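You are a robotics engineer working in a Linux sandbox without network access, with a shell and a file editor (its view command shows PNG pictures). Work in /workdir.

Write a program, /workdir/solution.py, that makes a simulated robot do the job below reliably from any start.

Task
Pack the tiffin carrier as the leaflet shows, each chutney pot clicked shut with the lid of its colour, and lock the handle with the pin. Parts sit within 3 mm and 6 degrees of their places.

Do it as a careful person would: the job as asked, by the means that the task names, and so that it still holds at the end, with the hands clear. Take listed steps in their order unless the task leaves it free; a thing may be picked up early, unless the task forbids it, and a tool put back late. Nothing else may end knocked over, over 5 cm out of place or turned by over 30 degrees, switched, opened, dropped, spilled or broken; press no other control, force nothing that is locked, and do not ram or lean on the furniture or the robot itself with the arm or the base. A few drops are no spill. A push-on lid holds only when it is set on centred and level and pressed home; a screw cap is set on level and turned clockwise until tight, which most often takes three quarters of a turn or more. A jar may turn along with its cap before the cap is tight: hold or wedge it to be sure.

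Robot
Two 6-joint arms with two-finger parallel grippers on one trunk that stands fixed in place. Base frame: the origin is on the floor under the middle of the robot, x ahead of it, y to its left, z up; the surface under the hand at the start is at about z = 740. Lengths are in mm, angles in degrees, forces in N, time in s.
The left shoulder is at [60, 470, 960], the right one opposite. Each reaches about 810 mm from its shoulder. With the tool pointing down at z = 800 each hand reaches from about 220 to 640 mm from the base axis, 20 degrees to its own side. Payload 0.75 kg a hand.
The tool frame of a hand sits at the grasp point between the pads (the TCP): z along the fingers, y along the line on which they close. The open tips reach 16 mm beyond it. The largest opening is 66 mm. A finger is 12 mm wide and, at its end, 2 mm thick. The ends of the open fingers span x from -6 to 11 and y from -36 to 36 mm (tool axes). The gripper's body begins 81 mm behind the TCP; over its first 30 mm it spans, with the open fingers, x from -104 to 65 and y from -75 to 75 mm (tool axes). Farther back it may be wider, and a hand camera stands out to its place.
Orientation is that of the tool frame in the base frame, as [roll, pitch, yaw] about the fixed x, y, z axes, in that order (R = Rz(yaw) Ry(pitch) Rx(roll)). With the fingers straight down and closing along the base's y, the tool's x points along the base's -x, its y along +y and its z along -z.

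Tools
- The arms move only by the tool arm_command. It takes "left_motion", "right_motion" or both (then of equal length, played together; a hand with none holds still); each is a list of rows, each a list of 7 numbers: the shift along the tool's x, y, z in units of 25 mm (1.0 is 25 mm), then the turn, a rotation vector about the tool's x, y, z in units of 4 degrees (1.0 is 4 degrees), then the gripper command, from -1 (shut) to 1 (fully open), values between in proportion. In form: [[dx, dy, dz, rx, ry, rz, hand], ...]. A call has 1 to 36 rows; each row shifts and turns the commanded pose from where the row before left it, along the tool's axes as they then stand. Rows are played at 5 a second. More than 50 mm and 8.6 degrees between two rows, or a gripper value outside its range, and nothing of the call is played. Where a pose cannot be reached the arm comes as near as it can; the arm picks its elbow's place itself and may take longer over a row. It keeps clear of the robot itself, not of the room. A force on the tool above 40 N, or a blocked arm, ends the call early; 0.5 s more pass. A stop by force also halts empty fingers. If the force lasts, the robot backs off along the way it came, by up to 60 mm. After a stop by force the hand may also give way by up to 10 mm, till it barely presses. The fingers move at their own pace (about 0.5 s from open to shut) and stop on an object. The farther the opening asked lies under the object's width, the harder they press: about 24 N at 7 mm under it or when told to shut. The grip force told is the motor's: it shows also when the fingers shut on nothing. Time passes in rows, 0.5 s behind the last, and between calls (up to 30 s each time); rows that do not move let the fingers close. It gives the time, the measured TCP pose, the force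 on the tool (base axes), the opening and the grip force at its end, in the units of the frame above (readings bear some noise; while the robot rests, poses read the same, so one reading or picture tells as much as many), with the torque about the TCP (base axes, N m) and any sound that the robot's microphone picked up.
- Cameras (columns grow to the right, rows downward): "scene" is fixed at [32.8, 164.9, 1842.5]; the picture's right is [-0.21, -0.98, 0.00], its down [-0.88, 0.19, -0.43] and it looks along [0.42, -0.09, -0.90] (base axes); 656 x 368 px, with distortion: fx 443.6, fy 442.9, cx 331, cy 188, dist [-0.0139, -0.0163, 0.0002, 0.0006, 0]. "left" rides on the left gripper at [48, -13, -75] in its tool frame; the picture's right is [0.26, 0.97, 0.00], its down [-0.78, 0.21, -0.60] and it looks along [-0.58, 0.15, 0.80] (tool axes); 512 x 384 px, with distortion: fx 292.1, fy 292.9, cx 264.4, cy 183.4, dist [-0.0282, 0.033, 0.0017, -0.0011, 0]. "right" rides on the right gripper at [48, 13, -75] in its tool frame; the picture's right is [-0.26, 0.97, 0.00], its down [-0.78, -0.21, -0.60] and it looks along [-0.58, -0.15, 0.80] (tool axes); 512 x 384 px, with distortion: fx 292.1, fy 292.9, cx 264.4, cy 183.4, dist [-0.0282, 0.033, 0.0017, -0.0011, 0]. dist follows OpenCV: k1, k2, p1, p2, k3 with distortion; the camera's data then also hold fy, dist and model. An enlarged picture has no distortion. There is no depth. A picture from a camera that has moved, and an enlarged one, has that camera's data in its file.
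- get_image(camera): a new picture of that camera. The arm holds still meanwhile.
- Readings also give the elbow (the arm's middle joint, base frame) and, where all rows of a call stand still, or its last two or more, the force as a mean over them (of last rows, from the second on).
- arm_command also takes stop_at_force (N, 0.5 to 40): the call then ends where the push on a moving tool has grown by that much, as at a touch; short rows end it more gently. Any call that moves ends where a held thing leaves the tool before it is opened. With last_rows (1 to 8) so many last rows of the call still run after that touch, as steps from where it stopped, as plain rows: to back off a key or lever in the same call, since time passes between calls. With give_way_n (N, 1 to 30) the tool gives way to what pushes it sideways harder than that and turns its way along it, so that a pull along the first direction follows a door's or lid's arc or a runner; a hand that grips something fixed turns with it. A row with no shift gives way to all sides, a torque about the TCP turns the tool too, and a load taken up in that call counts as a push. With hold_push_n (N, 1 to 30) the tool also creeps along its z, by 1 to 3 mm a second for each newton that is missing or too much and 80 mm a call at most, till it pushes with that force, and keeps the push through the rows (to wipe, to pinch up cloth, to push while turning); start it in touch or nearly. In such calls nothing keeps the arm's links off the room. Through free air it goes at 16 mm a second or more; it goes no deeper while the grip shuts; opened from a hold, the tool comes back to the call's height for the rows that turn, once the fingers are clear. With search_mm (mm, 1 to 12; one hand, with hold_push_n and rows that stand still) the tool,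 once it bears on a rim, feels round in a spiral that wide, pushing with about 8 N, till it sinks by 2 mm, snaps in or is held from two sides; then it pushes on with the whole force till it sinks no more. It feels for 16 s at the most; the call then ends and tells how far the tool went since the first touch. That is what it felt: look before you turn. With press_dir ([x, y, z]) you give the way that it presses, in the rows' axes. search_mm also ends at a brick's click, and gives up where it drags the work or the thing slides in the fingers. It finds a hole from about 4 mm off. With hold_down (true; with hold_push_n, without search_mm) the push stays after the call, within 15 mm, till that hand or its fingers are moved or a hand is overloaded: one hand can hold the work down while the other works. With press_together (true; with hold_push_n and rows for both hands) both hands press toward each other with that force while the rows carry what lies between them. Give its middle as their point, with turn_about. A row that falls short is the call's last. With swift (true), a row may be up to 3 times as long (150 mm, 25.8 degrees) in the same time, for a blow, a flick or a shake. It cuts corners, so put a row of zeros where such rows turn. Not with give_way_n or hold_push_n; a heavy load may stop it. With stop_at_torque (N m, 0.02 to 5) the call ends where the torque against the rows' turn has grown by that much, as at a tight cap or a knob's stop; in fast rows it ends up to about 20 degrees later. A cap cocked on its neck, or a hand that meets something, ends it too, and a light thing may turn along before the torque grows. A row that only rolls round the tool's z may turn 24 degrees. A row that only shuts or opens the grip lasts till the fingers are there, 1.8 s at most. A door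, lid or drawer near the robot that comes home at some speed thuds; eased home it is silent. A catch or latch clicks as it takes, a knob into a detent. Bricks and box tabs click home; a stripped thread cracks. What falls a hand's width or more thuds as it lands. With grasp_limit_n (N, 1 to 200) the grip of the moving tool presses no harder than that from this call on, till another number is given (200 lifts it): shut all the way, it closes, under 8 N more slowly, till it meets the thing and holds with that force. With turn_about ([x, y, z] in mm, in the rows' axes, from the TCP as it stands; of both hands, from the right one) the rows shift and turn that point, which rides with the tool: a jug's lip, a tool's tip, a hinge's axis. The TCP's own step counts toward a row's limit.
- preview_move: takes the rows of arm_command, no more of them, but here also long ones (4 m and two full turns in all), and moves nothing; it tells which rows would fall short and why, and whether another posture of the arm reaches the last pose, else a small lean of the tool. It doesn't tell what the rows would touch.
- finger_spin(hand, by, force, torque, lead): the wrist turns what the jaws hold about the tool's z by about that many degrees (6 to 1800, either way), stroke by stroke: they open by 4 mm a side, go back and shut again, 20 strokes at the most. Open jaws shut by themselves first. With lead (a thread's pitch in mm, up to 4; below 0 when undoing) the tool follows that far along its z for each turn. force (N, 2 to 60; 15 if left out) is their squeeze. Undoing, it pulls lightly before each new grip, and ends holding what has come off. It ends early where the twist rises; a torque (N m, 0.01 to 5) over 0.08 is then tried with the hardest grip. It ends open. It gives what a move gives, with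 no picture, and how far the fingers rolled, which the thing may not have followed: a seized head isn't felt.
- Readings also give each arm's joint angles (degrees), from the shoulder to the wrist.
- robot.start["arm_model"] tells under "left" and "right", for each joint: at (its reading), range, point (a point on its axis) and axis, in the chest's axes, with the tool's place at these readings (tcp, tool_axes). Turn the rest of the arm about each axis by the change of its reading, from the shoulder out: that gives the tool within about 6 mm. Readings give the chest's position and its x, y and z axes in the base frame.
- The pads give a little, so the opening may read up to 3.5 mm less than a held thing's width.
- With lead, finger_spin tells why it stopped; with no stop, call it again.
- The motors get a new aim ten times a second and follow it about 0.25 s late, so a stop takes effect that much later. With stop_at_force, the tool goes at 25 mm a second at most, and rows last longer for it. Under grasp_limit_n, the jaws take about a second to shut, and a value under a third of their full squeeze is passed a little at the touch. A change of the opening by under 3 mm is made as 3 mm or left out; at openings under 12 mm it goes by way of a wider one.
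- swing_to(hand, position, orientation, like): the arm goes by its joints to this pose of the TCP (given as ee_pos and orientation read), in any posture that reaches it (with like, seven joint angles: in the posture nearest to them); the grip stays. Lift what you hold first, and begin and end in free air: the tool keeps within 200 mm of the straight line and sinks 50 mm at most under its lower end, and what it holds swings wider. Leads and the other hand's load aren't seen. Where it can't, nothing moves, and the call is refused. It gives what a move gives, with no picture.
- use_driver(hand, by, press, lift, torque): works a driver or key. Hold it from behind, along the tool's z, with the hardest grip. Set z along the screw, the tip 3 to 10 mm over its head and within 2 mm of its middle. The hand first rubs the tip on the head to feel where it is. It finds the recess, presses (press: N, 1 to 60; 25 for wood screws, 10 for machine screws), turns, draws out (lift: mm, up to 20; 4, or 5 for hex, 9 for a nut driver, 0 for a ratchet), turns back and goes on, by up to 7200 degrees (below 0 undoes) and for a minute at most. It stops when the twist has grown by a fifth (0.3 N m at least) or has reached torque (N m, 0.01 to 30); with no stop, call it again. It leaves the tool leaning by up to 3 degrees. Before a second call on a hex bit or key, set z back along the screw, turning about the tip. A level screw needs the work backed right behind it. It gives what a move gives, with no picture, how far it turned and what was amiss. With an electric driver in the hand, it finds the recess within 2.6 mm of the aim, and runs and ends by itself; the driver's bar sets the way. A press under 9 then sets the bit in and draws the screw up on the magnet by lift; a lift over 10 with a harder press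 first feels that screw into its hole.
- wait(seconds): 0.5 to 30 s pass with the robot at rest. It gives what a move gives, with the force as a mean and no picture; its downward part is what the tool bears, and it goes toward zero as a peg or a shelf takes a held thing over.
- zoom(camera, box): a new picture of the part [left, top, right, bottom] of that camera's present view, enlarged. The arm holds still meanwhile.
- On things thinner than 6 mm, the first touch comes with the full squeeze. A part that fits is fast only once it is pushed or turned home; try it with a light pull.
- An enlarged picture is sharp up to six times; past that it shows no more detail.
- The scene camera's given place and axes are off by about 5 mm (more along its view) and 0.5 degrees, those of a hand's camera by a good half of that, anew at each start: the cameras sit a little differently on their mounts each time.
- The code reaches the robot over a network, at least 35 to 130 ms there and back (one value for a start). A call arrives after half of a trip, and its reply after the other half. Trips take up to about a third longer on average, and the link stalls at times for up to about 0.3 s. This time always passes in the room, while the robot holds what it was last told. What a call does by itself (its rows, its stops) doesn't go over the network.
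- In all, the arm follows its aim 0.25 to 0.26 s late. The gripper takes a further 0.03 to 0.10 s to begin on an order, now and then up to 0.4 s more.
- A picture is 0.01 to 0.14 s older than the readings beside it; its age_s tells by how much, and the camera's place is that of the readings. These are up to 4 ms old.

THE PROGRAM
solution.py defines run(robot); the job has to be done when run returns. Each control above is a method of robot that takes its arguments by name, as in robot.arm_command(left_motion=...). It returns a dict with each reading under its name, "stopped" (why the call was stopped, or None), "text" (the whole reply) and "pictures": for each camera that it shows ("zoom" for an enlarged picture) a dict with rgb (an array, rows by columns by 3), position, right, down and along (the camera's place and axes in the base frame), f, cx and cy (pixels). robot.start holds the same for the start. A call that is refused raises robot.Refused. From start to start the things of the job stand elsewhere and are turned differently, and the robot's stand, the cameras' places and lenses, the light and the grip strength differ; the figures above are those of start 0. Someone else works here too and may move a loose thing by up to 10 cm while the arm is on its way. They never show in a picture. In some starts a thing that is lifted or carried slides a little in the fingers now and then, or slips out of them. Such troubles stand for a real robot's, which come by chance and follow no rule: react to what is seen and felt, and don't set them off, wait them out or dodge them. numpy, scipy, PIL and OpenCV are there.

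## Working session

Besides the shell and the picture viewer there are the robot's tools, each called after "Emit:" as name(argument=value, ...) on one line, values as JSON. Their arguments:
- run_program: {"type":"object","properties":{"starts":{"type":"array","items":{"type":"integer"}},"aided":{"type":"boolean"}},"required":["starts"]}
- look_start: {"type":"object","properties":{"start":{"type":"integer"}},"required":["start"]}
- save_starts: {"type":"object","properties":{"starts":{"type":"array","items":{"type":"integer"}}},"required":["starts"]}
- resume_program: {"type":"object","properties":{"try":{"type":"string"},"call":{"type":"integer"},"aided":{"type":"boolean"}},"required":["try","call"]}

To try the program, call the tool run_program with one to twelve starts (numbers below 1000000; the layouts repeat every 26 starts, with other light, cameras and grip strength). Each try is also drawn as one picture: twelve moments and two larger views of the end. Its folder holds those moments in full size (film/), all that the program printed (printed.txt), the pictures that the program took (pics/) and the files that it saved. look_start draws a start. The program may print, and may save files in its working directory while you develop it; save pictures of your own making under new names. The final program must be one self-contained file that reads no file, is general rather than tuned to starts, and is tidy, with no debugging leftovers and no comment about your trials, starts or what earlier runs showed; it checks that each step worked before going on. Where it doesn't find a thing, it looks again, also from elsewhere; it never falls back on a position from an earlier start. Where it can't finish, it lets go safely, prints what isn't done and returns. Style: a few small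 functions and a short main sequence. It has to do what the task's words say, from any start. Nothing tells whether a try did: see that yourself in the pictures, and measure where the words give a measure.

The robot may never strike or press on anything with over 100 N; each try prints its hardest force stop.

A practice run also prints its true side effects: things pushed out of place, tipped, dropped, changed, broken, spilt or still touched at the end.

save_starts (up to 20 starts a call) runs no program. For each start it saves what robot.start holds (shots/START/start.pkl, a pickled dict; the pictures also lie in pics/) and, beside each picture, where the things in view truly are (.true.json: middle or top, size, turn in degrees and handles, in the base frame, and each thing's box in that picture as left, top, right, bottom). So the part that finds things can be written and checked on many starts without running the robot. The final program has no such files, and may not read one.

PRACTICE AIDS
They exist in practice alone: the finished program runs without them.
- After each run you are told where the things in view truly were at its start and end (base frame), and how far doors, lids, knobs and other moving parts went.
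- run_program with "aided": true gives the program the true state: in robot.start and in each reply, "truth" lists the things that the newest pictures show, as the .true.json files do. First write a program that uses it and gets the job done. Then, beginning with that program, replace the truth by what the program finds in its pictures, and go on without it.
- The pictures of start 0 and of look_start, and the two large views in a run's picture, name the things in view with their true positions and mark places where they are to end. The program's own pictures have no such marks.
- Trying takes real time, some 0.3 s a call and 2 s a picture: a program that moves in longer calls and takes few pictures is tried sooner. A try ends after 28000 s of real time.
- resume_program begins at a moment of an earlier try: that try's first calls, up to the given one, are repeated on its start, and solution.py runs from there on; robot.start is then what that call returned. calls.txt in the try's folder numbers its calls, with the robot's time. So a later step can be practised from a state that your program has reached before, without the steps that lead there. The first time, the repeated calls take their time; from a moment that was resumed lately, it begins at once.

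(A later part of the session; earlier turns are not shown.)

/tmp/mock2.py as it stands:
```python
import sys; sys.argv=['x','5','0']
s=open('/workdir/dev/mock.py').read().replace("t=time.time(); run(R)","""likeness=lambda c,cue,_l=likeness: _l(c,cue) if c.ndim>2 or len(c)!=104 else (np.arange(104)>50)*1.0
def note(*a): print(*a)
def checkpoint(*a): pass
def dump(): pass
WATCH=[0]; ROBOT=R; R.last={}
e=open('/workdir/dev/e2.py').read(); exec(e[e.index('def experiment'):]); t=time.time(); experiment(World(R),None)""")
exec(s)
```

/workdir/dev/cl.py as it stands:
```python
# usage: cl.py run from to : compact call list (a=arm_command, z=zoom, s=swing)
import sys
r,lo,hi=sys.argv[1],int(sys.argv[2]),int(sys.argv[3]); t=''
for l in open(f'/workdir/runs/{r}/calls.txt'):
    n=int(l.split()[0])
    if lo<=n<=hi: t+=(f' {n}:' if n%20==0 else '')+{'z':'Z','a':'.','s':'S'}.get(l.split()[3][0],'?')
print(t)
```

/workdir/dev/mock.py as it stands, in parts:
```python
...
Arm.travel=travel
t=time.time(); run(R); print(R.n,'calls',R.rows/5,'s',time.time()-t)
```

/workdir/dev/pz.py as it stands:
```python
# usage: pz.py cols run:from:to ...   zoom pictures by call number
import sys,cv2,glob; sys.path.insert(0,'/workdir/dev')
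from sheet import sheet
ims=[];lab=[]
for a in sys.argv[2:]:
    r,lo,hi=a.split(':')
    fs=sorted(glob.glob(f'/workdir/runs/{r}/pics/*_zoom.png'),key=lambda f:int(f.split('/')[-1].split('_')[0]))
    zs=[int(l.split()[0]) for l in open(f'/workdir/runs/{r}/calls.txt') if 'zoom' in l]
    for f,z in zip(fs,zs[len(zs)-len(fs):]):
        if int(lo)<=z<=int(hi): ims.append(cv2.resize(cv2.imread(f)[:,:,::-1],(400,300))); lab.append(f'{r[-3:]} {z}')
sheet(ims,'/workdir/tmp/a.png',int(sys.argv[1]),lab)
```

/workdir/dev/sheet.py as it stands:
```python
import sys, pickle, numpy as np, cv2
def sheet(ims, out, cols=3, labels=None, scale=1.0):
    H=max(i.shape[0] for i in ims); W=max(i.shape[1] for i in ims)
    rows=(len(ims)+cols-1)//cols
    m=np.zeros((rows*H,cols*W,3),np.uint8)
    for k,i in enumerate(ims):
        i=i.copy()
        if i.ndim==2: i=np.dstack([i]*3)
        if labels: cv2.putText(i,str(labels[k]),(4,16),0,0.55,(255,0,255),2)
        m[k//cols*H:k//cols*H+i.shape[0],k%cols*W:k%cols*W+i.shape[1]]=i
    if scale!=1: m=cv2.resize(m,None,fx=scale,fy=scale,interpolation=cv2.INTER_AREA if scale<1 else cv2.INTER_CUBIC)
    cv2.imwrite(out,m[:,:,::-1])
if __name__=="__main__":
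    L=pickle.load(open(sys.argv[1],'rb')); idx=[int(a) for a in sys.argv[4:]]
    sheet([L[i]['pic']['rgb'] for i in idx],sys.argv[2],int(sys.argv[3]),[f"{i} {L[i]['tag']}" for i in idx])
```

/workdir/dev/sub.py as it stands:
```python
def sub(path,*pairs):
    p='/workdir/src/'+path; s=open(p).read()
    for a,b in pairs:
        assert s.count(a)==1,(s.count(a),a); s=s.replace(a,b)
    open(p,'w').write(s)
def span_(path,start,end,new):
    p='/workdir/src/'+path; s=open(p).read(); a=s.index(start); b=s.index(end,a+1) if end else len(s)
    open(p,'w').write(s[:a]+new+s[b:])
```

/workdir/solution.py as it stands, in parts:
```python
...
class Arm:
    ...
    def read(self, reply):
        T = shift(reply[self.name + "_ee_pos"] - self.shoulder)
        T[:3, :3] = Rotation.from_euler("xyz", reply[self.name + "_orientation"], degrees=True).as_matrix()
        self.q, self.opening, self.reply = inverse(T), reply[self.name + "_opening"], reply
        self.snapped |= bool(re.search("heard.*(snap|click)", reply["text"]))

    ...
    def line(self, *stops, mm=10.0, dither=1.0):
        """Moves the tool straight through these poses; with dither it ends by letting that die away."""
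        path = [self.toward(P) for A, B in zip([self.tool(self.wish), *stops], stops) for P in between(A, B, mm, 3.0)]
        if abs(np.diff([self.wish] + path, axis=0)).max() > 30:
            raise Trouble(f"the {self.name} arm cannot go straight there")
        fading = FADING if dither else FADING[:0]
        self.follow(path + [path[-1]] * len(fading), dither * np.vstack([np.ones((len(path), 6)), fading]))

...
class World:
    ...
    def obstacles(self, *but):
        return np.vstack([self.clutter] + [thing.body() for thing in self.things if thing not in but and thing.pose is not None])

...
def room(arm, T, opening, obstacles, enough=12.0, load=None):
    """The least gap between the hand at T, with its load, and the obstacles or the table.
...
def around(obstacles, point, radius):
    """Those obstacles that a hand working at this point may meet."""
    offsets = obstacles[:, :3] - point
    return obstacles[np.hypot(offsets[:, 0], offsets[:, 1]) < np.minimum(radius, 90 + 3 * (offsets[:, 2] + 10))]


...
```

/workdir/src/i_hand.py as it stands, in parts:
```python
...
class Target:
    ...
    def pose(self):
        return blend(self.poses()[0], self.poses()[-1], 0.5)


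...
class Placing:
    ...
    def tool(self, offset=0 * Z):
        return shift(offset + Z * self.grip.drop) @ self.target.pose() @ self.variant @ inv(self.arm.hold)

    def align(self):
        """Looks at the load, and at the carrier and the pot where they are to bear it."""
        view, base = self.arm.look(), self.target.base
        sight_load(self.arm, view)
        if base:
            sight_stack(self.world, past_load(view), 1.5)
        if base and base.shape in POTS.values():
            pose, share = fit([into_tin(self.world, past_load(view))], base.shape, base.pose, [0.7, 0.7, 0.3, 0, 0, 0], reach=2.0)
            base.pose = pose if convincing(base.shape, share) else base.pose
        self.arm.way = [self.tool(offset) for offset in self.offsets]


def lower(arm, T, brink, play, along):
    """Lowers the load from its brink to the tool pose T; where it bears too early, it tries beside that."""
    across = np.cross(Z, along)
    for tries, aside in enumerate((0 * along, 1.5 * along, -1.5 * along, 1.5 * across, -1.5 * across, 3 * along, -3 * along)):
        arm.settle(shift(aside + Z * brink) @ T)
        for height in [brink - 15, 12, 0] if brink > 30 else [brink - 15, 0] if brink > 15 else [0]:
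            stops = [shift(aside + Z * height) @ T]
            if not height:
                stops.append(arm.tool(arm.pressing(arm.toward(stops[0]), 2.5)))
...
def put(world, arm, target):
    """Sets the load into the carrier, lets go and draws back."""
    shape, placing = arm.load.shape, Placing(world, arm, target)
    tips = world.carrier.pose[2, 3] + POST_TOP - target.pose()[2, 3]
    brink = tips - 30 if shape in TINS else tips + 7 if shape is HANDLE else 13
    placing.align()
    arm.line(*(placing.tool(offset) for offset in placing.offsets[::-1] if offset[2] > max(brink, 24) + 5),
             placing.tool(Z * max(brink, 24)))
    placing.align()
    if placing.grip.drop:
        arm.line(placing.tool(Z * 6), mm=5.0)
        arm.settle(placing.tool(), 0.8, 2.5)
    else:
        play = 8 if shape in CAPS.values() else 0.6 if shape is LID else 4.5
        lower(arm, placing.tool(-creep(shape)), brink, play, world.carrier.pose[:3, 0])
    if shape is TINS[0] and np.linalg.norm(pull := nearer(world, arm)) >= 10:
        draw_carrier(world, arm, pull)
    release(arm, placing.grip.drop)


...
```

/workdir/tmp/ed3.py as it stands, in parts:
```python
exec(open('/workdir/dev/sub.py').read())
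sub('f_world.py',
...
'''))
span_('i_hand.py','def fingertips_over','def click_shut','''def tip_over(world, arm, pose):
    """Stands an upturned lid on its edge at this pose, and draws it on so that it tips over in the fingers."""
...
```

```bash
cd /workdir; python3 - <<'E'
exec(open('dev/sub.py').read())
sub('i_hand.py',
("""        self.arm.way = [self.tool(offset) for offset in self.offsets]


def lower(""",
"""        self.arm.way = [self.tool(offset) for offset in self.offsets]

    def spare_fingers(self):
        \"\"\"Raises the height from which the load is let go till the fingers, as they hold it, clear the tin.\"\"\"
        near = around(self.world.obstacles(self.arm.load), self.target.pose()[:3, 3], 250)
        while self.grip.drop < 15 and room(self.arm, self.tool(), self.grip.width + 4, near) < 3:
            self.grip.drop += 1
        self.arm.way = [self.tool(offset) for offset in self.offsets]


def lower("""),
("""    if placing.grip.drop:
        arm.line(""",
"""    if placing.grip.drop:
        placing.spare_fingers()
        arm.line("""))
E
diff -r src bak/src_039; cat src/[a-y]_*.py > solution.py
sed -e 's/^t=time.time(); run(R)/_sf=Placing.spare_fingers\ndef sf(s):\n    d=s.grip.drop; _sf(s); print("drop",s.arm.load.name,d,s.grip.drop)\nPlacing.spare_fingers=sf\nt=time.time(); run(R)/' dev/mock.py > tmp/mock2.py
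(timeout 400 python3 tmp/mock2.py 18 0.0 1 > tmp/m1.txt 2>&1 &) ; timeout 400 python3 tmp/mock2.py 16 0.02 2 > tmp/m2.txt 2>&1; sleep 40; grep -v TIGHT tmp/m1.txt tmp/m2.txt | cut -c1-150
```

```text
diff -r src/i_hand.py bak/src_039/i_hand.py
122,128d121
<     def spare_fingers(self):
<         """Raises the height from which the load is let go till the fingers, as they hold it, clear the tin."""
<         near = around(self.world.obstacles(self.arm.load), self.target.pose()[:3, 3], 250)
<         while self.grip.drop < 15 and room(self.arm, self.tool(), self.grip.width + 4, near) < 3:
<             self.grip.drop += 1
<         self.arm.way = [self.tool(offset) for offset in self.offsets]
< 
189d181
<         placing.spare_fingers()
tmp/m1.txt:drop cheela roll 14.0 14.0
tmp/m1.txt:drop cheela roll 14.0 14.0
tmp/m1.txt:drop cheela roll 12.5 12.5
tmp/m1.txt:drop laddoo 8 8
tmp/m1.txt:drop laddoo 8 8
tmp/m1.txt:drop laddoo 8 8
tmp/m1.txt:drop laddoo 8 8
tmp/m1.txt:The carrier is packed and its handle is locked.
tmp/m1.txt:799 calls 2233.3 s 111.52534532546997
tmp/m2.txt:drop cheela roll 14.0 14.0
tmp/m2.txt:the cheela roll is not where it was
tmp/m2.txt:drop cheela roll 14.0 14.0
tmp/m2.txt:the left arm stopped: slip
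tmp/m2.txt:drop cheela roll 14.0 14.0
tmp/m2.txt:the cheela roll is not where it was
tmp/m2.txt:drop cheela roll 12.5 12.5
tmp/m2.txt:the right arm stopped: slip
tmp/m2.txt:drop laddoo 8 8
tmp/m2.txt:drop laddoo 8 8
tmp/m2.txt:drop laddoo 8 8
tmp/m2.txt:drop laddoo 8 8
tmp/m2.txt:the left arm stopped: slip
tmp/m2.txt:The carrier is packed and its handle is locked.
tmp/m2.txt:930 calls 2471.2 s 110.52174639701843
```

```bash
cd /workdir; cp solution.py bak/final_d.py; cp -r src bak/src_040; python3 -c "import solution"; df -h . | tail -1
```

```text
/dev/vda        252G   12G   70G  15% /
```

Emit:
run_program(starts=[208,209,211,213,215,217,219,222,225,228], aided=false)

```text
start 208: the program ran to its end; ended at 3791 s after 1167 calls; force stops 0; side effects: none; picture: runs/040_start208/film.png
truly, at the start (base frame, mm): tiffin carrier middle [545.0, 80.0, 827.0], turned -90.0 degrees; ribbed tin middle [397.0, 255.0, 764.0], turned 171.0 degrees; three well tin middle [407.0, 454.0, 764.0], turned -120.0 degrees; quartered tin middle [625.0, 411.0, 764.0], turned -175.0 degrees; cheela roll middle [712.0, -301.0, 753.0], turned -41.0 degrees; cheela roll middle [521.0, -383.0, 753.0], turned 14.0 degrees; cheela roll middle [503.0, -182.0, 761.0], turned -91.0 degrees; laddoo middle [385.0, -310.0, 764.0], turned -90.0 degrees; laddoo middle [330.0, -128.0, 756.0], turned -4.0 degrees; laddoo middle [555.0, -310.0, 764.0], turned -90.0 degrees; laddoo middle [562.0, -226.0, 764.0], turned -90.0 degrees; green chutney pot middle [493.0, -45.0, 753.0], turned 96.0 degrees; red chutney pot middle [408.0, -68.0, 753.0], turned 149.0 degrees; green chutney pot middle [317.0, -278.0, 753.0], turned 2.0 degrees; tiffin lid middle [562.0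, 246.0, 749.0], turned -87.0 degrees; carrying handle middle [410.0, 59.0, 786.0], turned -90.0 degrees
truly, at the end (base frame, mm): tiffin carrier middle [526.0, 94.0, 827.0], turned -89.0 degrees; ribbed tin middle [525.0, 95.0, 770.0], turned -89.0 degrees; three well tin middle [526.0, 95.0, 812.0], turned 91.0 degrees; quartered tin middle [527.0, 95.0, 854.0], turned -89.0 degrees; cheela roll middle [494.0, 94.0, 763.0], turned 91.0 degrees; laddoo middle [553.0, 70.0, 850.0], turned 32.0 degrees; red chutney pot middle [525.0, 96.0, 805.0], turned 141.0 degrees; tiffin lid middle [526.0, 94.0, 881.0], turned 44.0 degrees; carrying handle middle [526.0, 94.0, 917.0], turned -90.0 degrees; tiffin pin middle [527.0, 81.0, 898.0], turned -179.0 degrees; green pot lid middle [526.0, 58.0, 818.0], turned -6.0 degrees; purple kulfi mould middle [420.0, -515.0, 782.0], turned -90.0 degrees; green kulfi mould middle [420.0, -440.0, 782.0], turned -90.0 degrees; bow handle middle [418.0, -715.0, 804.0], turned -90.0 degrees; holed deck middle [372.0, -715.0, 762.0], turned -90.0 degrees; steamer plate middle [428.0, 663.0, 751.0], turned -90.0 degrees
the right arm stopped: stopped in row 32 (right hand): the held thing left the tool; the commanded pose is now the measured one
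the tiffin lid is not where it was
The carrier is packed and its handle is locked.

start 209: the program ran to its end; ended at 2974 s after 930 calls; force stops 0; side effects: none; picture: runs/040_start209/film.png
truly, at the start (base frame, mm): tiffin carrier middle [511.0, 193.0, 827.0], turned -91.0 degrees; ribbed tin middle [360.0, 360.0, 764.0], turned -90.0 degrees; three well tin middle [321.0, 533.0, 764.0], turned -87.0 degrees; quartered tin middle [502.0, 552.0, 764.0], turned 45.0 degrees; cheela roll middle [468.0, -18.0, 753.0], turned 96.0 degrees; cheela roll middle [478.0, -97.0, 761.0], turned 22.0 degrees; cheela roll middle [316.0, -201.0, 761.0], turned -162.0 degrees; laddoo middle [393.0, -281.0, 756.0], turned 45.0 degrees; laddoo middle [410.0, -210.0, 764.0], turned -90.0 degrees; laddoo middle [505.0, -210.0, 764.0], turned -90.0 degrees; laddoo middle [406.0, 20.0, 756.0], turned -180.0 degrees; green chutney pot middle [305.0, 29.0, 753.0], turned 36.0 degrees; red chutney pot middle [579.0, -97.0, 753.0], turned 2.0 degrees; green chutney pot middle [388.0, -33.0, 753.0], turned -89.0 degrees; tiffin lid middle [511.0, 349.0, 749.0], turned -87.0 degrees; carrying handle middle [371.0, 154.0, 786.0], turned -101.0 degrees
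truly, at the end (base frame, mm): tiffin carrier middle [511.0, 192.0, 827.0], turned -91.0 degrees; ribbed tin middle [511.0, 192.0, 770.0], turned -91.0 degrees; three well tin middle [512.0, 191.0, 812.0], turned 89.0 degrees; quartered tin middle [512.0, 191.0, 854.0], turned -91.0 degrees; cheela roll middle [480.0, 192.0, 763.0], turned 89.0 degrees; cheela roll middle [510.0, 193.0, 763.0], turned 89.0 degrees; laddoo middle [537.0, 165.0, 850.0], turned -180.0 degrees; green chutney pot middle [512.0, 230.0, 805.0], turned 58.0 degrees; tiffin lid middle [512.0, 191.0, 881.0], turned -79.0 degrees; carrying handle middle [510.0, 193.0, 917.0], turned -91.0 degrees; tiffin pin middle [511.0, 182.0, 898.0], turned 179.0 degrees; red pot lid middle [512.0, 192.0, 817.0], turned 159.0 degrees; green pot lid middle [512.0, 230.0, 817.0], turned -134.0 degrees; bow handle middle [368.0, -615.0, 804.0], turned -90.0 degrees; holed deck middle [322.0, -615.0, 762.0], turned -90.0 degrees; purple kulfi mould middle [370.0, -415.0, 782.0], turned -90.0 degrees
the cheela roll is not where it was
The carrier is packed and its handle is locked.

start 211: the program ran to its end; ended at 1024 s after 385 calls; force stops 0; side effects: none; picture: runs/040_start211/film.png
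truly, at the start (base frame, mm): tiffin carrier middle [481.0, 177.0, 827.0], turned -88.0 degrees; ribbed tin middle [364.0, 365.0, 764.0], turned -90.0 degrees; three well tin middle [335.0, 547.0, 764.0], turned -94.0 degrees; quartered tin middle [540.0, 537.0, 764.0], turned 35.0 degrees; cheela roll middle [552.0, -40.0, 753.0], turned -108.0 degrees; cheela roll middle [358.0, -109.0, 761.0], turned 170.0 degrees; cheela roll middle [301.0, -181.0, 761.0], turned -153.0 degrees; laddoo middle [332.0, -280.0, 756.0], turned 40.0 degrees; laddoo middle [588.0, -117.0, 756.0], turned 126.0 degrees; laddoo middle [505.0, -210.0, 764.0], turned -90.0 degrees; laddoo middle [637.0, -263.0, 756.0], turned -77.0 degrees; green chutney pot middle [413.0, 55.0, 753.0], turned 3.0 degrees; red chutney pot middle [478.0, 56.0, 753.0], turned 98.0 degrees; green chutney pot middle [319.0, -28.0, 753.0], turned -161.0 degrees; tiffin lid middle [507.0, 354.0, 749.0], turned -87.0 degrees; carrying handle middle [339.0, 157.0, 786.0], turned -92.0 degrees
truly, at the end (base frame, mm): tiffin carrier middle [481.0, 177.0, 827.0], turned -87.0 degrees; ribbed tin middle [482.0, 176.0, 770.0], turned -87.0 degrees; three well tin middle [335.0, 547.0, 764.0], turned -94.0 degrees; quartered tin middle [540.0, 537.0, 764.0], turned 35.0 degrees; cheela roll middle [513.0, 178.0, 763.0], turned -87.0 degrees; cheela roll middle [358.0, -109.0, 761.0], turned 170.0 degrees; cheela roll middle [450.0, 175.0, 763.0], turned 93.0 degrees; laddoo middle [332.0, -280.0, 756.0], turned 40.0 degrees; laddoo middle [588.0, -117.0, 756.0], turned 126.0 degrees; laddoo middle [505.0, -210.0, 764.0], turned -90.0 degrees; laddoo middle [637.0, -263.0, 756.0], turned -77.0 degrees; green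 chutney pot middle [413.0, 55.0, 753.0], turned 3.0 degrees; red chutney pot middle [478.0, 56.0, 753.0], turned 98.0 degrees; green chutney pot middle [319.0, -28.0, 753.0], turned -161.0 degrees; tiffin lid middle [507.0, 354.0, 749.0], turned -87.0 degrees; carrying handle middle [339.0, 157.0, 786.0], turned -92.0 degrees
the cheela roll is not where it was
the cheela roll is not where it was
the cheela roll is not where it was
the cheela roll is not where it was
the cheela roll is not where it was
the cheela roll is not where it was
the cheela roll is not where it was
the cheela roll is not where it was
Stopped: the cheela roll could not be packed. Not packed: three-well tin, quartered tin, tiffin lid, handle, pin, laddoo, laddoo, laddoo, laddoo, cheela roll, green pot, green pot, red pot, green lid, green lid, red lid

start 213: the program ran to its end; ended at 3380 s after 1050 calls; force stops 0; side effects: none; picture: runs/040_start213/film.png
truly, at the start (base frame, mm): tiffin carrier middle [507.0, 126.0, 827.0], turned -95.0 degrees; ribbed tin middle [362.0, 327.0, 764.0], turned 0.0 degrees; three well tin middle [361.0, 506.0, 764.0], turned 115.0 degrees; quartered tin middle [617.0, 501.0, 764.0], turned -151.0 degrees; cheela roll middle [508.0, -5.0, 753.0], turned 136.0 degrees; cheela roll middle [394.0, -155.0, 761.0], turned -145.0 degrees; cheela roll middle [492.0, -100.0, 757.0], turned 139.0 degrees; laddoo middle [688.0, -167.0, 756.0], turned -34.0 degrees; laddoo middle [556.0, -345.0, 756.0], turned 48.0 degrees; laddoo middle [577.0, -258.0, 756.0], turned 180.0 degrees; laddoo middle [512.0, -176.0, 764.0], turned -90.0 degrees; green chutney pot middle [411.0, -23.0, 753.0], turned 80.0 degrees; red chutney pot middle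 [597.0, -170.0, 753.0], turned 149.0 degrees; green chutney pot middle [340.0, -83.0, 753.0], turned -98.0 degrees; tiffin lid middle [518.0, 302.0, 749.0], turned -90.0 degrees; carrying handle middle [361.0, 105.0, 786.0], turned -104.0 degrees
truly, at the end (base frame, mm): tiffin carrier middle [506.0, 125.0, 827.0], turned -96.0 degrees; ribbed tin middle [506.0, 126.0, 770.0], turned -96.0 degrees; three well tin middle [506.0, 125.0, 812.0], turned 85.0 degrees; quartered tin middle [506.0, 125.0, 854.0], turned -96.0 degrees; green chutney pot middle [502.0, 88.0, 805.0], turned 44.0 degrees; red chutney pot middle [505.0, 126.0, 805.0], turned -81.0 degrees; green chutney pot middle [509.0, 164.0, 805.0], turned 49.0 degrees; tiffin lid middle [507.0, 125.0, 881.0], turned -106.0 degrees; carrying handle middle [506.0, 126.0, 917.0], turned -96.0 degrees; tiffin pin middle [505.0, 116.0, 898.0], turned 174.0 degrees; red pot lid middle [505.0, 126.0, 818.0], turned -83.0 degrees; green pot lid middle [502.0, 88.0, 818.0], turned -61.0 degrees; bow handle middle [368.0, -665.0, 804.0], turned -90.0 degrees; purple kulfi mould middle [370.0, -465.0, 782.0], turned -90.0 degrees; holed deck middle [322.0, -665.0, 762.0], turned -90.0 degrees; green kulfi mould middle [370.0, -390.0, 782.0], turned -90.0 degrees
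the red pot is not where it was
The carrier is packed and its handle is locked.

start 215: the program ran to its end; ended at 3500 s after 1091 calls; force stops 0; side effects: none; picture: runs/040_start215/film.png
truly, at the start (base frame, mm): tiffin carrier middle [482.0, 116.0, 827.0], turned -88.0 degrees; ribbed tin middle [348.0, 304.0, 764.0], turned -88.0 degrees; three well tin middle [369.0, 494.0, 764.0], turned 3.0 degrees; quartered tin middle [633.0, 494.0, 764.0], turned -59.0 degrees; cheela roll middle [312.0, -103.0, 753.0], turned 172.0 degrees; cheela roll middle [267.0, -295.0, 753.0], turned -90.0 degrees; cheela roll middle [444.0, -324.0, 753.0], turned 23.0 degrees; laddoo middle [705.0, -184.0, 756.0], turned 163.0 degrees; laddoo middle [600.0, -115.0, 756.0], turned 88.0 degrees; laddoo middle [309.0, -375.0, 756.0], turned -136.0 degrees; laddoo middle [512.0, -176.0, 764.0], turned -90.0 degrees; green chutney pot middle [541.0, -69.0, 753.0], turned 147.0 degrees; red chutney pot middle [296.0, -21.0, 753.0], turned 92.0 degrees; green chutney pot middle [475.0, -65.0, 753.0], turned 49.0 degrees; tiffin lid middle [506.0, 305.0, 749.0], turned -91.0 degrees; carrying handle middle [357.0, 100.0, 786.0], turned -96.0 degrees
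truly, at the end (base frame, mm): tiffin carrier middle [482.0, 113.0, 827.0], turned -88.0 degrees; ribbed tin middle [482.0, 113.0, 770.0], turned -87.0 degrees; three well tin middle [481.0, 113.0, 812.0], turned -88.0 degrees; quartered tin middle [482.0, 113.0, 854.0], turned -87.0 degrees; cheela roll middle [450.0, 113.0, 763.0], turned 93.0 degrees; red chutney pot middle [480.0, 113.0, 805.0], turned 95.0 degrees; tiffin lid middle [482.0, 113.0, 881.0], turned -38.0 degrees; carrying handle middle [481.0, 114.0, 917.0], turned -88.0 degrees; tiffin pin middle [483.0, 101.0, 898.0], turned -177.0 degrees; green pot lid middle [482.0, 76.0, 817.0], turned -10.0 degrees; green pot lid middle [479.0, 152.0, 817.0], turned -116.0 degrees; bow handle middle [368.0, -665.0, 804.0], turned -90.0 degrees; purple kulfi mould middle [370.0, -465.0, 782.0], turned -90.0 degrees; holed deck middle [322.0, -665.0, 762.0], turned -90.0 degrees; green kulfi mould middle [370.0, -390.0, 782.0], turned -90.0 degrees; deck rest middle [340.0, -665.0, 752.0], turned -90.0 degrees
the left arm stopped: stopped in row 5 (left hand): the held thing left the tool; the commanded pose is now the measured one
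The carrier is packed and its handle is locked.

start 217: the program ran to its end; ended at 3457 s after 1067 calls; force stops 0; side effects: none; picture: runs/040_start217/film.png
truly, at the start (base frame, mm): tiffin carrier middle [508.0, 108.0, 827.0], turned -95.0 degrees; ribbed tin middle [371.0, 329.0, 764.0], turned -95.0 degrees; three well tin middle [356.0, 525.0, 764.0], turned 12.0 degrees; quartered tin middle [646.0, 490.0, 764.0], turned 163.0 degrees; cheela roll middle [266.0, -144.0, 753.0], turned 90.0 degrees; cheela roll middle [451.0, -153.0, 761.0], turned 68.0 degrees; cheela roll middle [535.0, -55.0, 753.0], turned -179.0 degrees; laddoo middle [298.0, -363.0, 756.0], turned -59.0 degrees; laddoo middle [410.0, -260.0, 764.0], turned -90.0 degrees; laddoo middle [627.0, -322.0, 756.0], turned 158.0 degrees; laddoo middle [327.0, -21.0, 756.0], turned -79.0 degrees; green chutney pot middle [345.0, -78.0, 753.0], turned -33.0 degrees; red chutney pot middle [273.0, -24.0, 753.0], turned -147.0 degrees; green chutney pot middle [633.0, -239.0, 753.0], turned -22.0 degrees; tiffin lid middle [518.0, 302.0, 749.0], turned -90.0 degrees; carrying handle middle [364.0, 119.0, 786.0], turned -85.0 degrees
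truly, at the end (base frame, mm): tiffin carrier middle [509.0, 103.0, 827.0], turned -92.0 degrees; ribbed tin middle [509.0, 104.0, 770.0], turned -92.0 degrees; three well tin middle [509.0, 103.0, 812.0], turned -92.0 degrees; quartered tin middle [509.0, 103.0, 854.0], turned 88.0 degrees; cheela roll middle [509.0, 104.0, 763.0], turned -92.0 degrees; laddoo middle [535.0, 77.0, 850.0], turned -69.0 degrees; green chutney pot middle [507.0, 65.0, 805.0], turned -65.0 degrees; tiffin lid middle [509.0, 103.0, 881.0], turned 118.0 degrees; carrying handle middle [509.0, 103.0, 917.0], turned -92.0 degrees; tiffin pin middle [510.0, 91.0, 898.0], turned 177.0 degrees; red pot lid middle [509.0, 104.0, 817.0], turned -98.0 degrees; green pot lid middle [510.0, 142.0, 817.0], turned -88.0 degrees; bow handle middle [368.0, -665.0, 804.0], turned -90.0 degrees; purple kulfi mould middle [370.0, -465.0, 782.0], turned -90.0 degrees; holed deck middle [322.0, -665.0, 762.0], turned -90.0 degrees; green kulfi mould middle [370.0, -390.0, 782.0], turned -90.0 degrees
something is in the way at the cheela roll
The carrier is packed and its handle is locked.

start 219: the program ran to its end; ended at 3768 s after 1139 calls; force stops 0; side effects: none; picture: runs/040_start219/film.png
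truly, at the start (base frame, mm): tiffin carrier middle [545.0, 145.0, 827.0], turned -92.0 degrees; ribbed tin middle [409.0, 320.0, 764.0], turned -99.0 degrees; three well tin middle [417.0, 525.0, 764.0], turned -179.0 degrees; quartered tin middle [730.0, 477.0, 764.0], turned 13.0 degrees; cheela roll middle [344.0, -159.0, 761.0], turned -112.0 degrees; cheela roll middle [456.0, -236.0, 761.0], turned 14.0 degrees; cheela roll middle [481.0, -302.0, 761.0], turned 64.0 degrees; laddoo middle [711.0, -268.0, 756.0], turned 3.0 degrees; laddoo middle [425.0, -14.0, 756.0], turned -169.0 degrees; laddoo middle [533.0, -288.0, 764.0], turned -98.0 degrees; laddoo middle [588.0, -68.0, 756.0], turned 110.0 degrees; green chutney pot middle [503.0, 23.0, 753.0], turned -176.0 degrees; red chutney pot middle [465.0, -80.0, 753.0], turned 34.0 degrees; green chutney pot middle [406.0, -83.0, 753.0], turned -68.0 degrees; tiffin lid middle [569.0, 304.0, 749.0], turned -87.0 degrees; carrying handle middle [423.0, 116.0, 786.0], turned -87.0 degrees
truly, at the end (base frame, mm): tiffin carrier middle [544.0, 144.0, 827.0], turned -93.0 degrees; ribbed tin middle [543.0, 145.0, 770.0], turned -93.0 degrees; three well tin middle [543.0, 145.0, 812.0], turned 87.0 degrees; quartered tin middle [543.0, 144.0, 854.0], turned -93.0 degrees; laddoo middle [567.0, 117.0, 850.0], turned -167.0 degrees; laddoo middle [518.0, 120.0, 850.0], turned -103.0 degrees; green chutney pot middle [540.0, 106.0, 805.0], turned 93.0 degrees; tiffin lid middle [543.0, 144.0, 881.0], turned -99.0 degrees; carrying handle middle [544.0, 145.0, 917.0], turned -93.0 degrees; tiffin pin middle [543.0, 134.0, 898.0], turned 177.0 degrees; bow handle middle [418.0, -665.0, 804.0], turned -90.0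 degrees; purple kulfi mould middle [420.0, -465.0, 782.0], turned -90.0 degrees; holed deck middle [372.0, -665.0, 762.0], turned -90.0 degrees; green kulfi mould middle [420.0, -390.0, 782.0], turned -90.0 degrees; deck rest middle [390.0, -665.0, 752.0], turned -90.0 degrees; orange kulfi mould middle [515.0, -465.0, 782.0], turned -90.0 degrees
the left arm stopped: stopped in row 5 (left hand): the held thing left the tool; the commanded pose is now the measured one
The carrier is packed and its handle is locked.

start 222: the program ran to its end; ended at 4011 s after 1280 calls; force stops 0; side effects: none; picture: runs/040_start222/film.png
truly, at the start (base frame, mm): tiffin carrier middle [485.0, 39.0, 827.0], turned -91.0 degrees; ribbed tin middle [344.0, 248.0, 764.0], turned 177.0 degrees; three well tin middle [370.0, 425.0, 764.0], turned -1.0 degrees; quartered tin middle [594.0, 386.0, 764.0], turned -144.0 degrees; cheela roll middle [544.0, -68.0, 753.0], turned -9.0 degrees; cheela roll middle [636.0, -218.0, 753.0], turned -5.0 degrees; cheela roll middle [395.0, -293.0, 761.0], turned -169.0 degrees; laddoo middle [363.0, -166.0, 756.0], turned 39.0 degrees; laddoo middle [410.0, -360.0, 764.0], turned -90.0 degrees; laddoo middle [404.0, -430.0, 756.0], turned 8.0 degrees; laddoo middle [540.0, -476.0, 756.0], turned 30.0 degrees; green chutney pot middle [629.0, -269.0, 753.0], turned -80.0 degrees; red chutney pot middle [372.0, -73.0, 753.0], turned 5.0 degrees; green chutney pot middle [432.0, -92.0, 753.0], turned -102.0 degrees; tiffin lid middle [512.0, 210.0, 749.0], turned -88.0 degrees; carrying handle middle [344.0, 40.0, 786.0], turned -92.0 degrees
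truly, at the end (base frame, mm): tiffin carrier middle [474.0, 39.0, 827.0], turned -93.0 degrees; ribbed tin middle [475.0, 39.0, 770.0], turned -93.0 degrees; three well tin middle [475.0, 38.0, 812.0], turned -93.0 degrees; quartered tin middle [475.0, 37.0, 854.0], turned -94.0 degrees; cheela roll middle [474.0, 42.0, 763.0], turned -93.0 degrees; laddoo middle [500.0, 10.0, 850.0], turned 47.0 degrees; red chutney pot middle [474.0, 39.0, 805.0], turned -9.0 degrees; tiffin lid middle [475.0, 38.0, 881.0], turned -22.0 degrees; carrying handle middle [474.0, 38.0, 917.0], turned -93.0 degrees; tiffin pin middle [474.0, 28.0, 898.0], turned -3.0 degrees; red pot lid middle [474.0, 39.0, 817.0], turned -143.0 degrees; purple kulfi mould middle [370.0, -565.0, 782.0], turned -90.0 degrees; green kulfi mould middle [370.0, -490.0, 782.0], turned -90.0 degrees; steamer plate middle [378.0, 613.0, 751.0], turned -90.0 degrees; bow handle middle [368.0, -765.0, 804.0], turned -90.0 degrees; orange kulfi mould middle [465.0, -565.0, 782.0], turned -90.0 degrees
something is in the way at the green pot
the quartered tin does not go down into its place
something is in the way at the laddoo
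the left arm stopped: stopped in row 9 (left hand): the held thing left the tool; the commanded pose is now the measured one
The carrier is packed and its handle is locked.

start 225: the program ran to its end; ended at 3706 s after 1129 calls; force stops 0; side effects: none; picture: runs/040_start225/film.png
truly, at the start (base frame, mm): tiffin carrier middle [475.0, 69.0, 827.0], turned -88.0 degrees; ribbed tin middle [349.0, 255.0, 764.0], turned -91.0 degrees; three well tin middle [411.0, 432.0, 764.0], turned 16.0 degrees; quartered tin middle [635.0, 430.0, 764.0], turned -120.0 degrees; cheela roll middle [659.0, -183.0, 753.0], turned -144.0 degrees; cheela roll middle [464.0, -252.0, 761.0], turned 24.0 degrees; cheela roll middle [332.0, -211.0, 761.0], turned 72.0 degrees; laddoo middle [300.0, -420.0, 756.0], turned -128.0 degrees; laddoo middle [582.0, -330.0, 756.0], turned -94.0 degrees; laddoo middle [502.0, -317.0, 764.0], turned -94.0 degrees; laddoo middle [631.0, -265.0, 756.0], turned 61.0 degrees; green chutney pot middle [556.0, -44.0, 753.0], turned 35.0 degrees; red chutney pot middle [410.0, -114.0, 753.0], turned -104.0 degrees; green chutney pot middle [431.0, -45.0, 753.0], turned -143.0 degrees; tiffin lid middle [507.0, 246.0, 749.0], turned -92.0 degrees; carrying handle middle [360.0, 59.0, 786.0], turned -90.0 degrees
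truly, at the end (base frame, mm): tiffin carrier middle [477.0, 65.0, 827.0], turned -86.0 degrees; ribbed tin middle [476.0, 65.0, 770.0], turned -86.0 degrees; three well tin middle [476.0, 66.0, 812.0], turned -86.0 degrees; quartered tin middle [477.0, 65.0, 854.0], turned -86.0 degrees; red chutney pot middle [475.0, 67.0, 805.0], turned -40.0 degrees; green chutney pot middle [478.0, 28.0, 805.0], turned 140.0 degrees; tiffin lid middle [477.0, 66.0, 881.0], turned 34.0 degrees; carrying handle middle [476.0, 65.0, 917.0], turned -86.0 degrees; tiffin pin middle [477.0, 54.0, 898.0], turned -176.0 degrees; red pot lid middle [475.0, 67.0, 817.0], turned -38.0 degrees; green pot lid middle [478.0, 28.0, 817.0], turned -59.0 degrees; purple kulfi mould middle [370.0, -515.0, 782.0], turned -90.0 degrees; green kulfi mould middle [370.0, -440.0, 782.0], turned -90.0 degrees; bow handle middle [368.0, -715.0, 804.0], turned -90.0 degrees; orange kulfi mould middle [465.0, -515.0, 782.0], turned -90.0 degrees; holed deck middle [322.0, -715.0, 762.0], turned -90.0 degrees
The carrier is packed and its handle is locked.

start 228: the program ran to its end; ended at 3480 s after 1070 calls; force stops 0; side effects: none; picture: runs/040_start228/film.png
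truly, at the start (base frame, mm): tiffin carrier middle [502.0, 133.0, 827.0], turned -88.0 degrees; ribbed tin middle [349.0, 337.0, 764.0], turned -77.0 degrees; three well tin middle [358.0, 535.0, 764.0], turned -175.0 degrees; quartered tin middle [649.0, 482.0, 764.0], turned -125.0 degrees; cheela roll middle [282.0, -96.0, 753.0], turned -158.0 degrees; cheela roll middle [311.0, -269.0, 761.0], turned 3.0 degrees; cheela roll middle [399.0, -344.0, 753.0], turned 180.0 degrees; laddoo middle [305.0, -55.0, 756.0], turned -34.0 degrees; laddoo middle [667.0, -185.0, 756.0], turned 158.0 degrees; laddoo middle [505.0, -260.0, 764.0], turned -90.0 degrees; laddoo middle [512.0, -176.0, 764.0], turned -90.0 degrees; green chutney pot middle [608.0, -204.0, 753.0], turned 90.0 degrees; red chutney pot middle [504.0, 15.0, 753.0], turned 16.0 degrees; green chutney pot middle [426.0, -72.0, 753.0], turned -98.0 degrees; tiffin lid middle [518.0, 302.0, 749.0], turned -90.0 degrees; carrying handle middle [360.0, 109.0, 786.0], turned -90.0 degrees
truly, at the end (base frame, mm): tiffin carrier middle [500.0, 129.0, 827.0], turned -86.0 degrees; ribbed tin middle [500.0, 129.0, 770.0], turned -87.0 degrees; three well tin middle [499.0, 129.0, 812.0], turned 93.0 degrees; quartered tin middle [499.0, 130.0, 854.0], turned -86.0 degrees; red chutney pot middle [499.0, 130.0, 805.0], turned 101.0 degrees; tiffin lid middle [500.0, 130.0, 881.0], turned -106.0 degrees; carrying handle middle [499.0, 130.0, 917.0], turned -86.0 degrees; tiffin pin middle [501.0, 120.0, 898.0], turned -176.0 degrees; bow handle middle [368.0, -665.0, 804.0], turned -90.0 degrees; purple kulfi mould middle [370.0, -465.0, 782.0], turned -90.0 degrees; green kulfi mould middle [370.0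, -390.0, 782.0], turned -90.0 degrees; holed deck middle [322.0, -665.0, 762.0], turned -90.0 degrees; deck rest middle [340.0, -665.0, 752.0], turned -90.0 degrees; orange kulfi mould middle [465.0, -465.0, 782.0], turned -90.0 degrees; pink kulfi mould middle [465.0, -390.0, 782.0], turned -90.0 degrees; steamer plate middle [378.0, 713.0, 751.0], turned -90.0 degrees
the ribbed tin is not where it was
something is in the way at the green pot
The carrier is packed and its handle is locked.
```

```bash
cd /workdir; python3 dev/cl.py 040_start211 100 385; python3 dev/pz.py 4 040_start211:186:262
```

```text
 100:..Z.S.Z...Z..Z..Z... 120:Z..Z..Z..S.Z..Z....Z 140:.S.Z.....Z..S.Z...Z. 160:...Z.S.Z..Z........Z 180:..S.Z...Z.....Z..S.Z 200:.....Z..S.Z..Z....Z. 220:.S..Z..Z........Z.S. 240:Z...Z..Z..Z...Z..Z.. 260:Z.S.Z...Z..Z..Z...Z. 280:.Z..Z.S.Z...Z..Z..Z. 300:..Z..Z..Z.S.Z...Z..Z 320:..Z...Z..Z..Z.S.Z... 340:Z..Z..Z...Z..Z..Z.S. 360:Z...Z..Z..Z...Z..Z.. 380:Z.S.Z.
```

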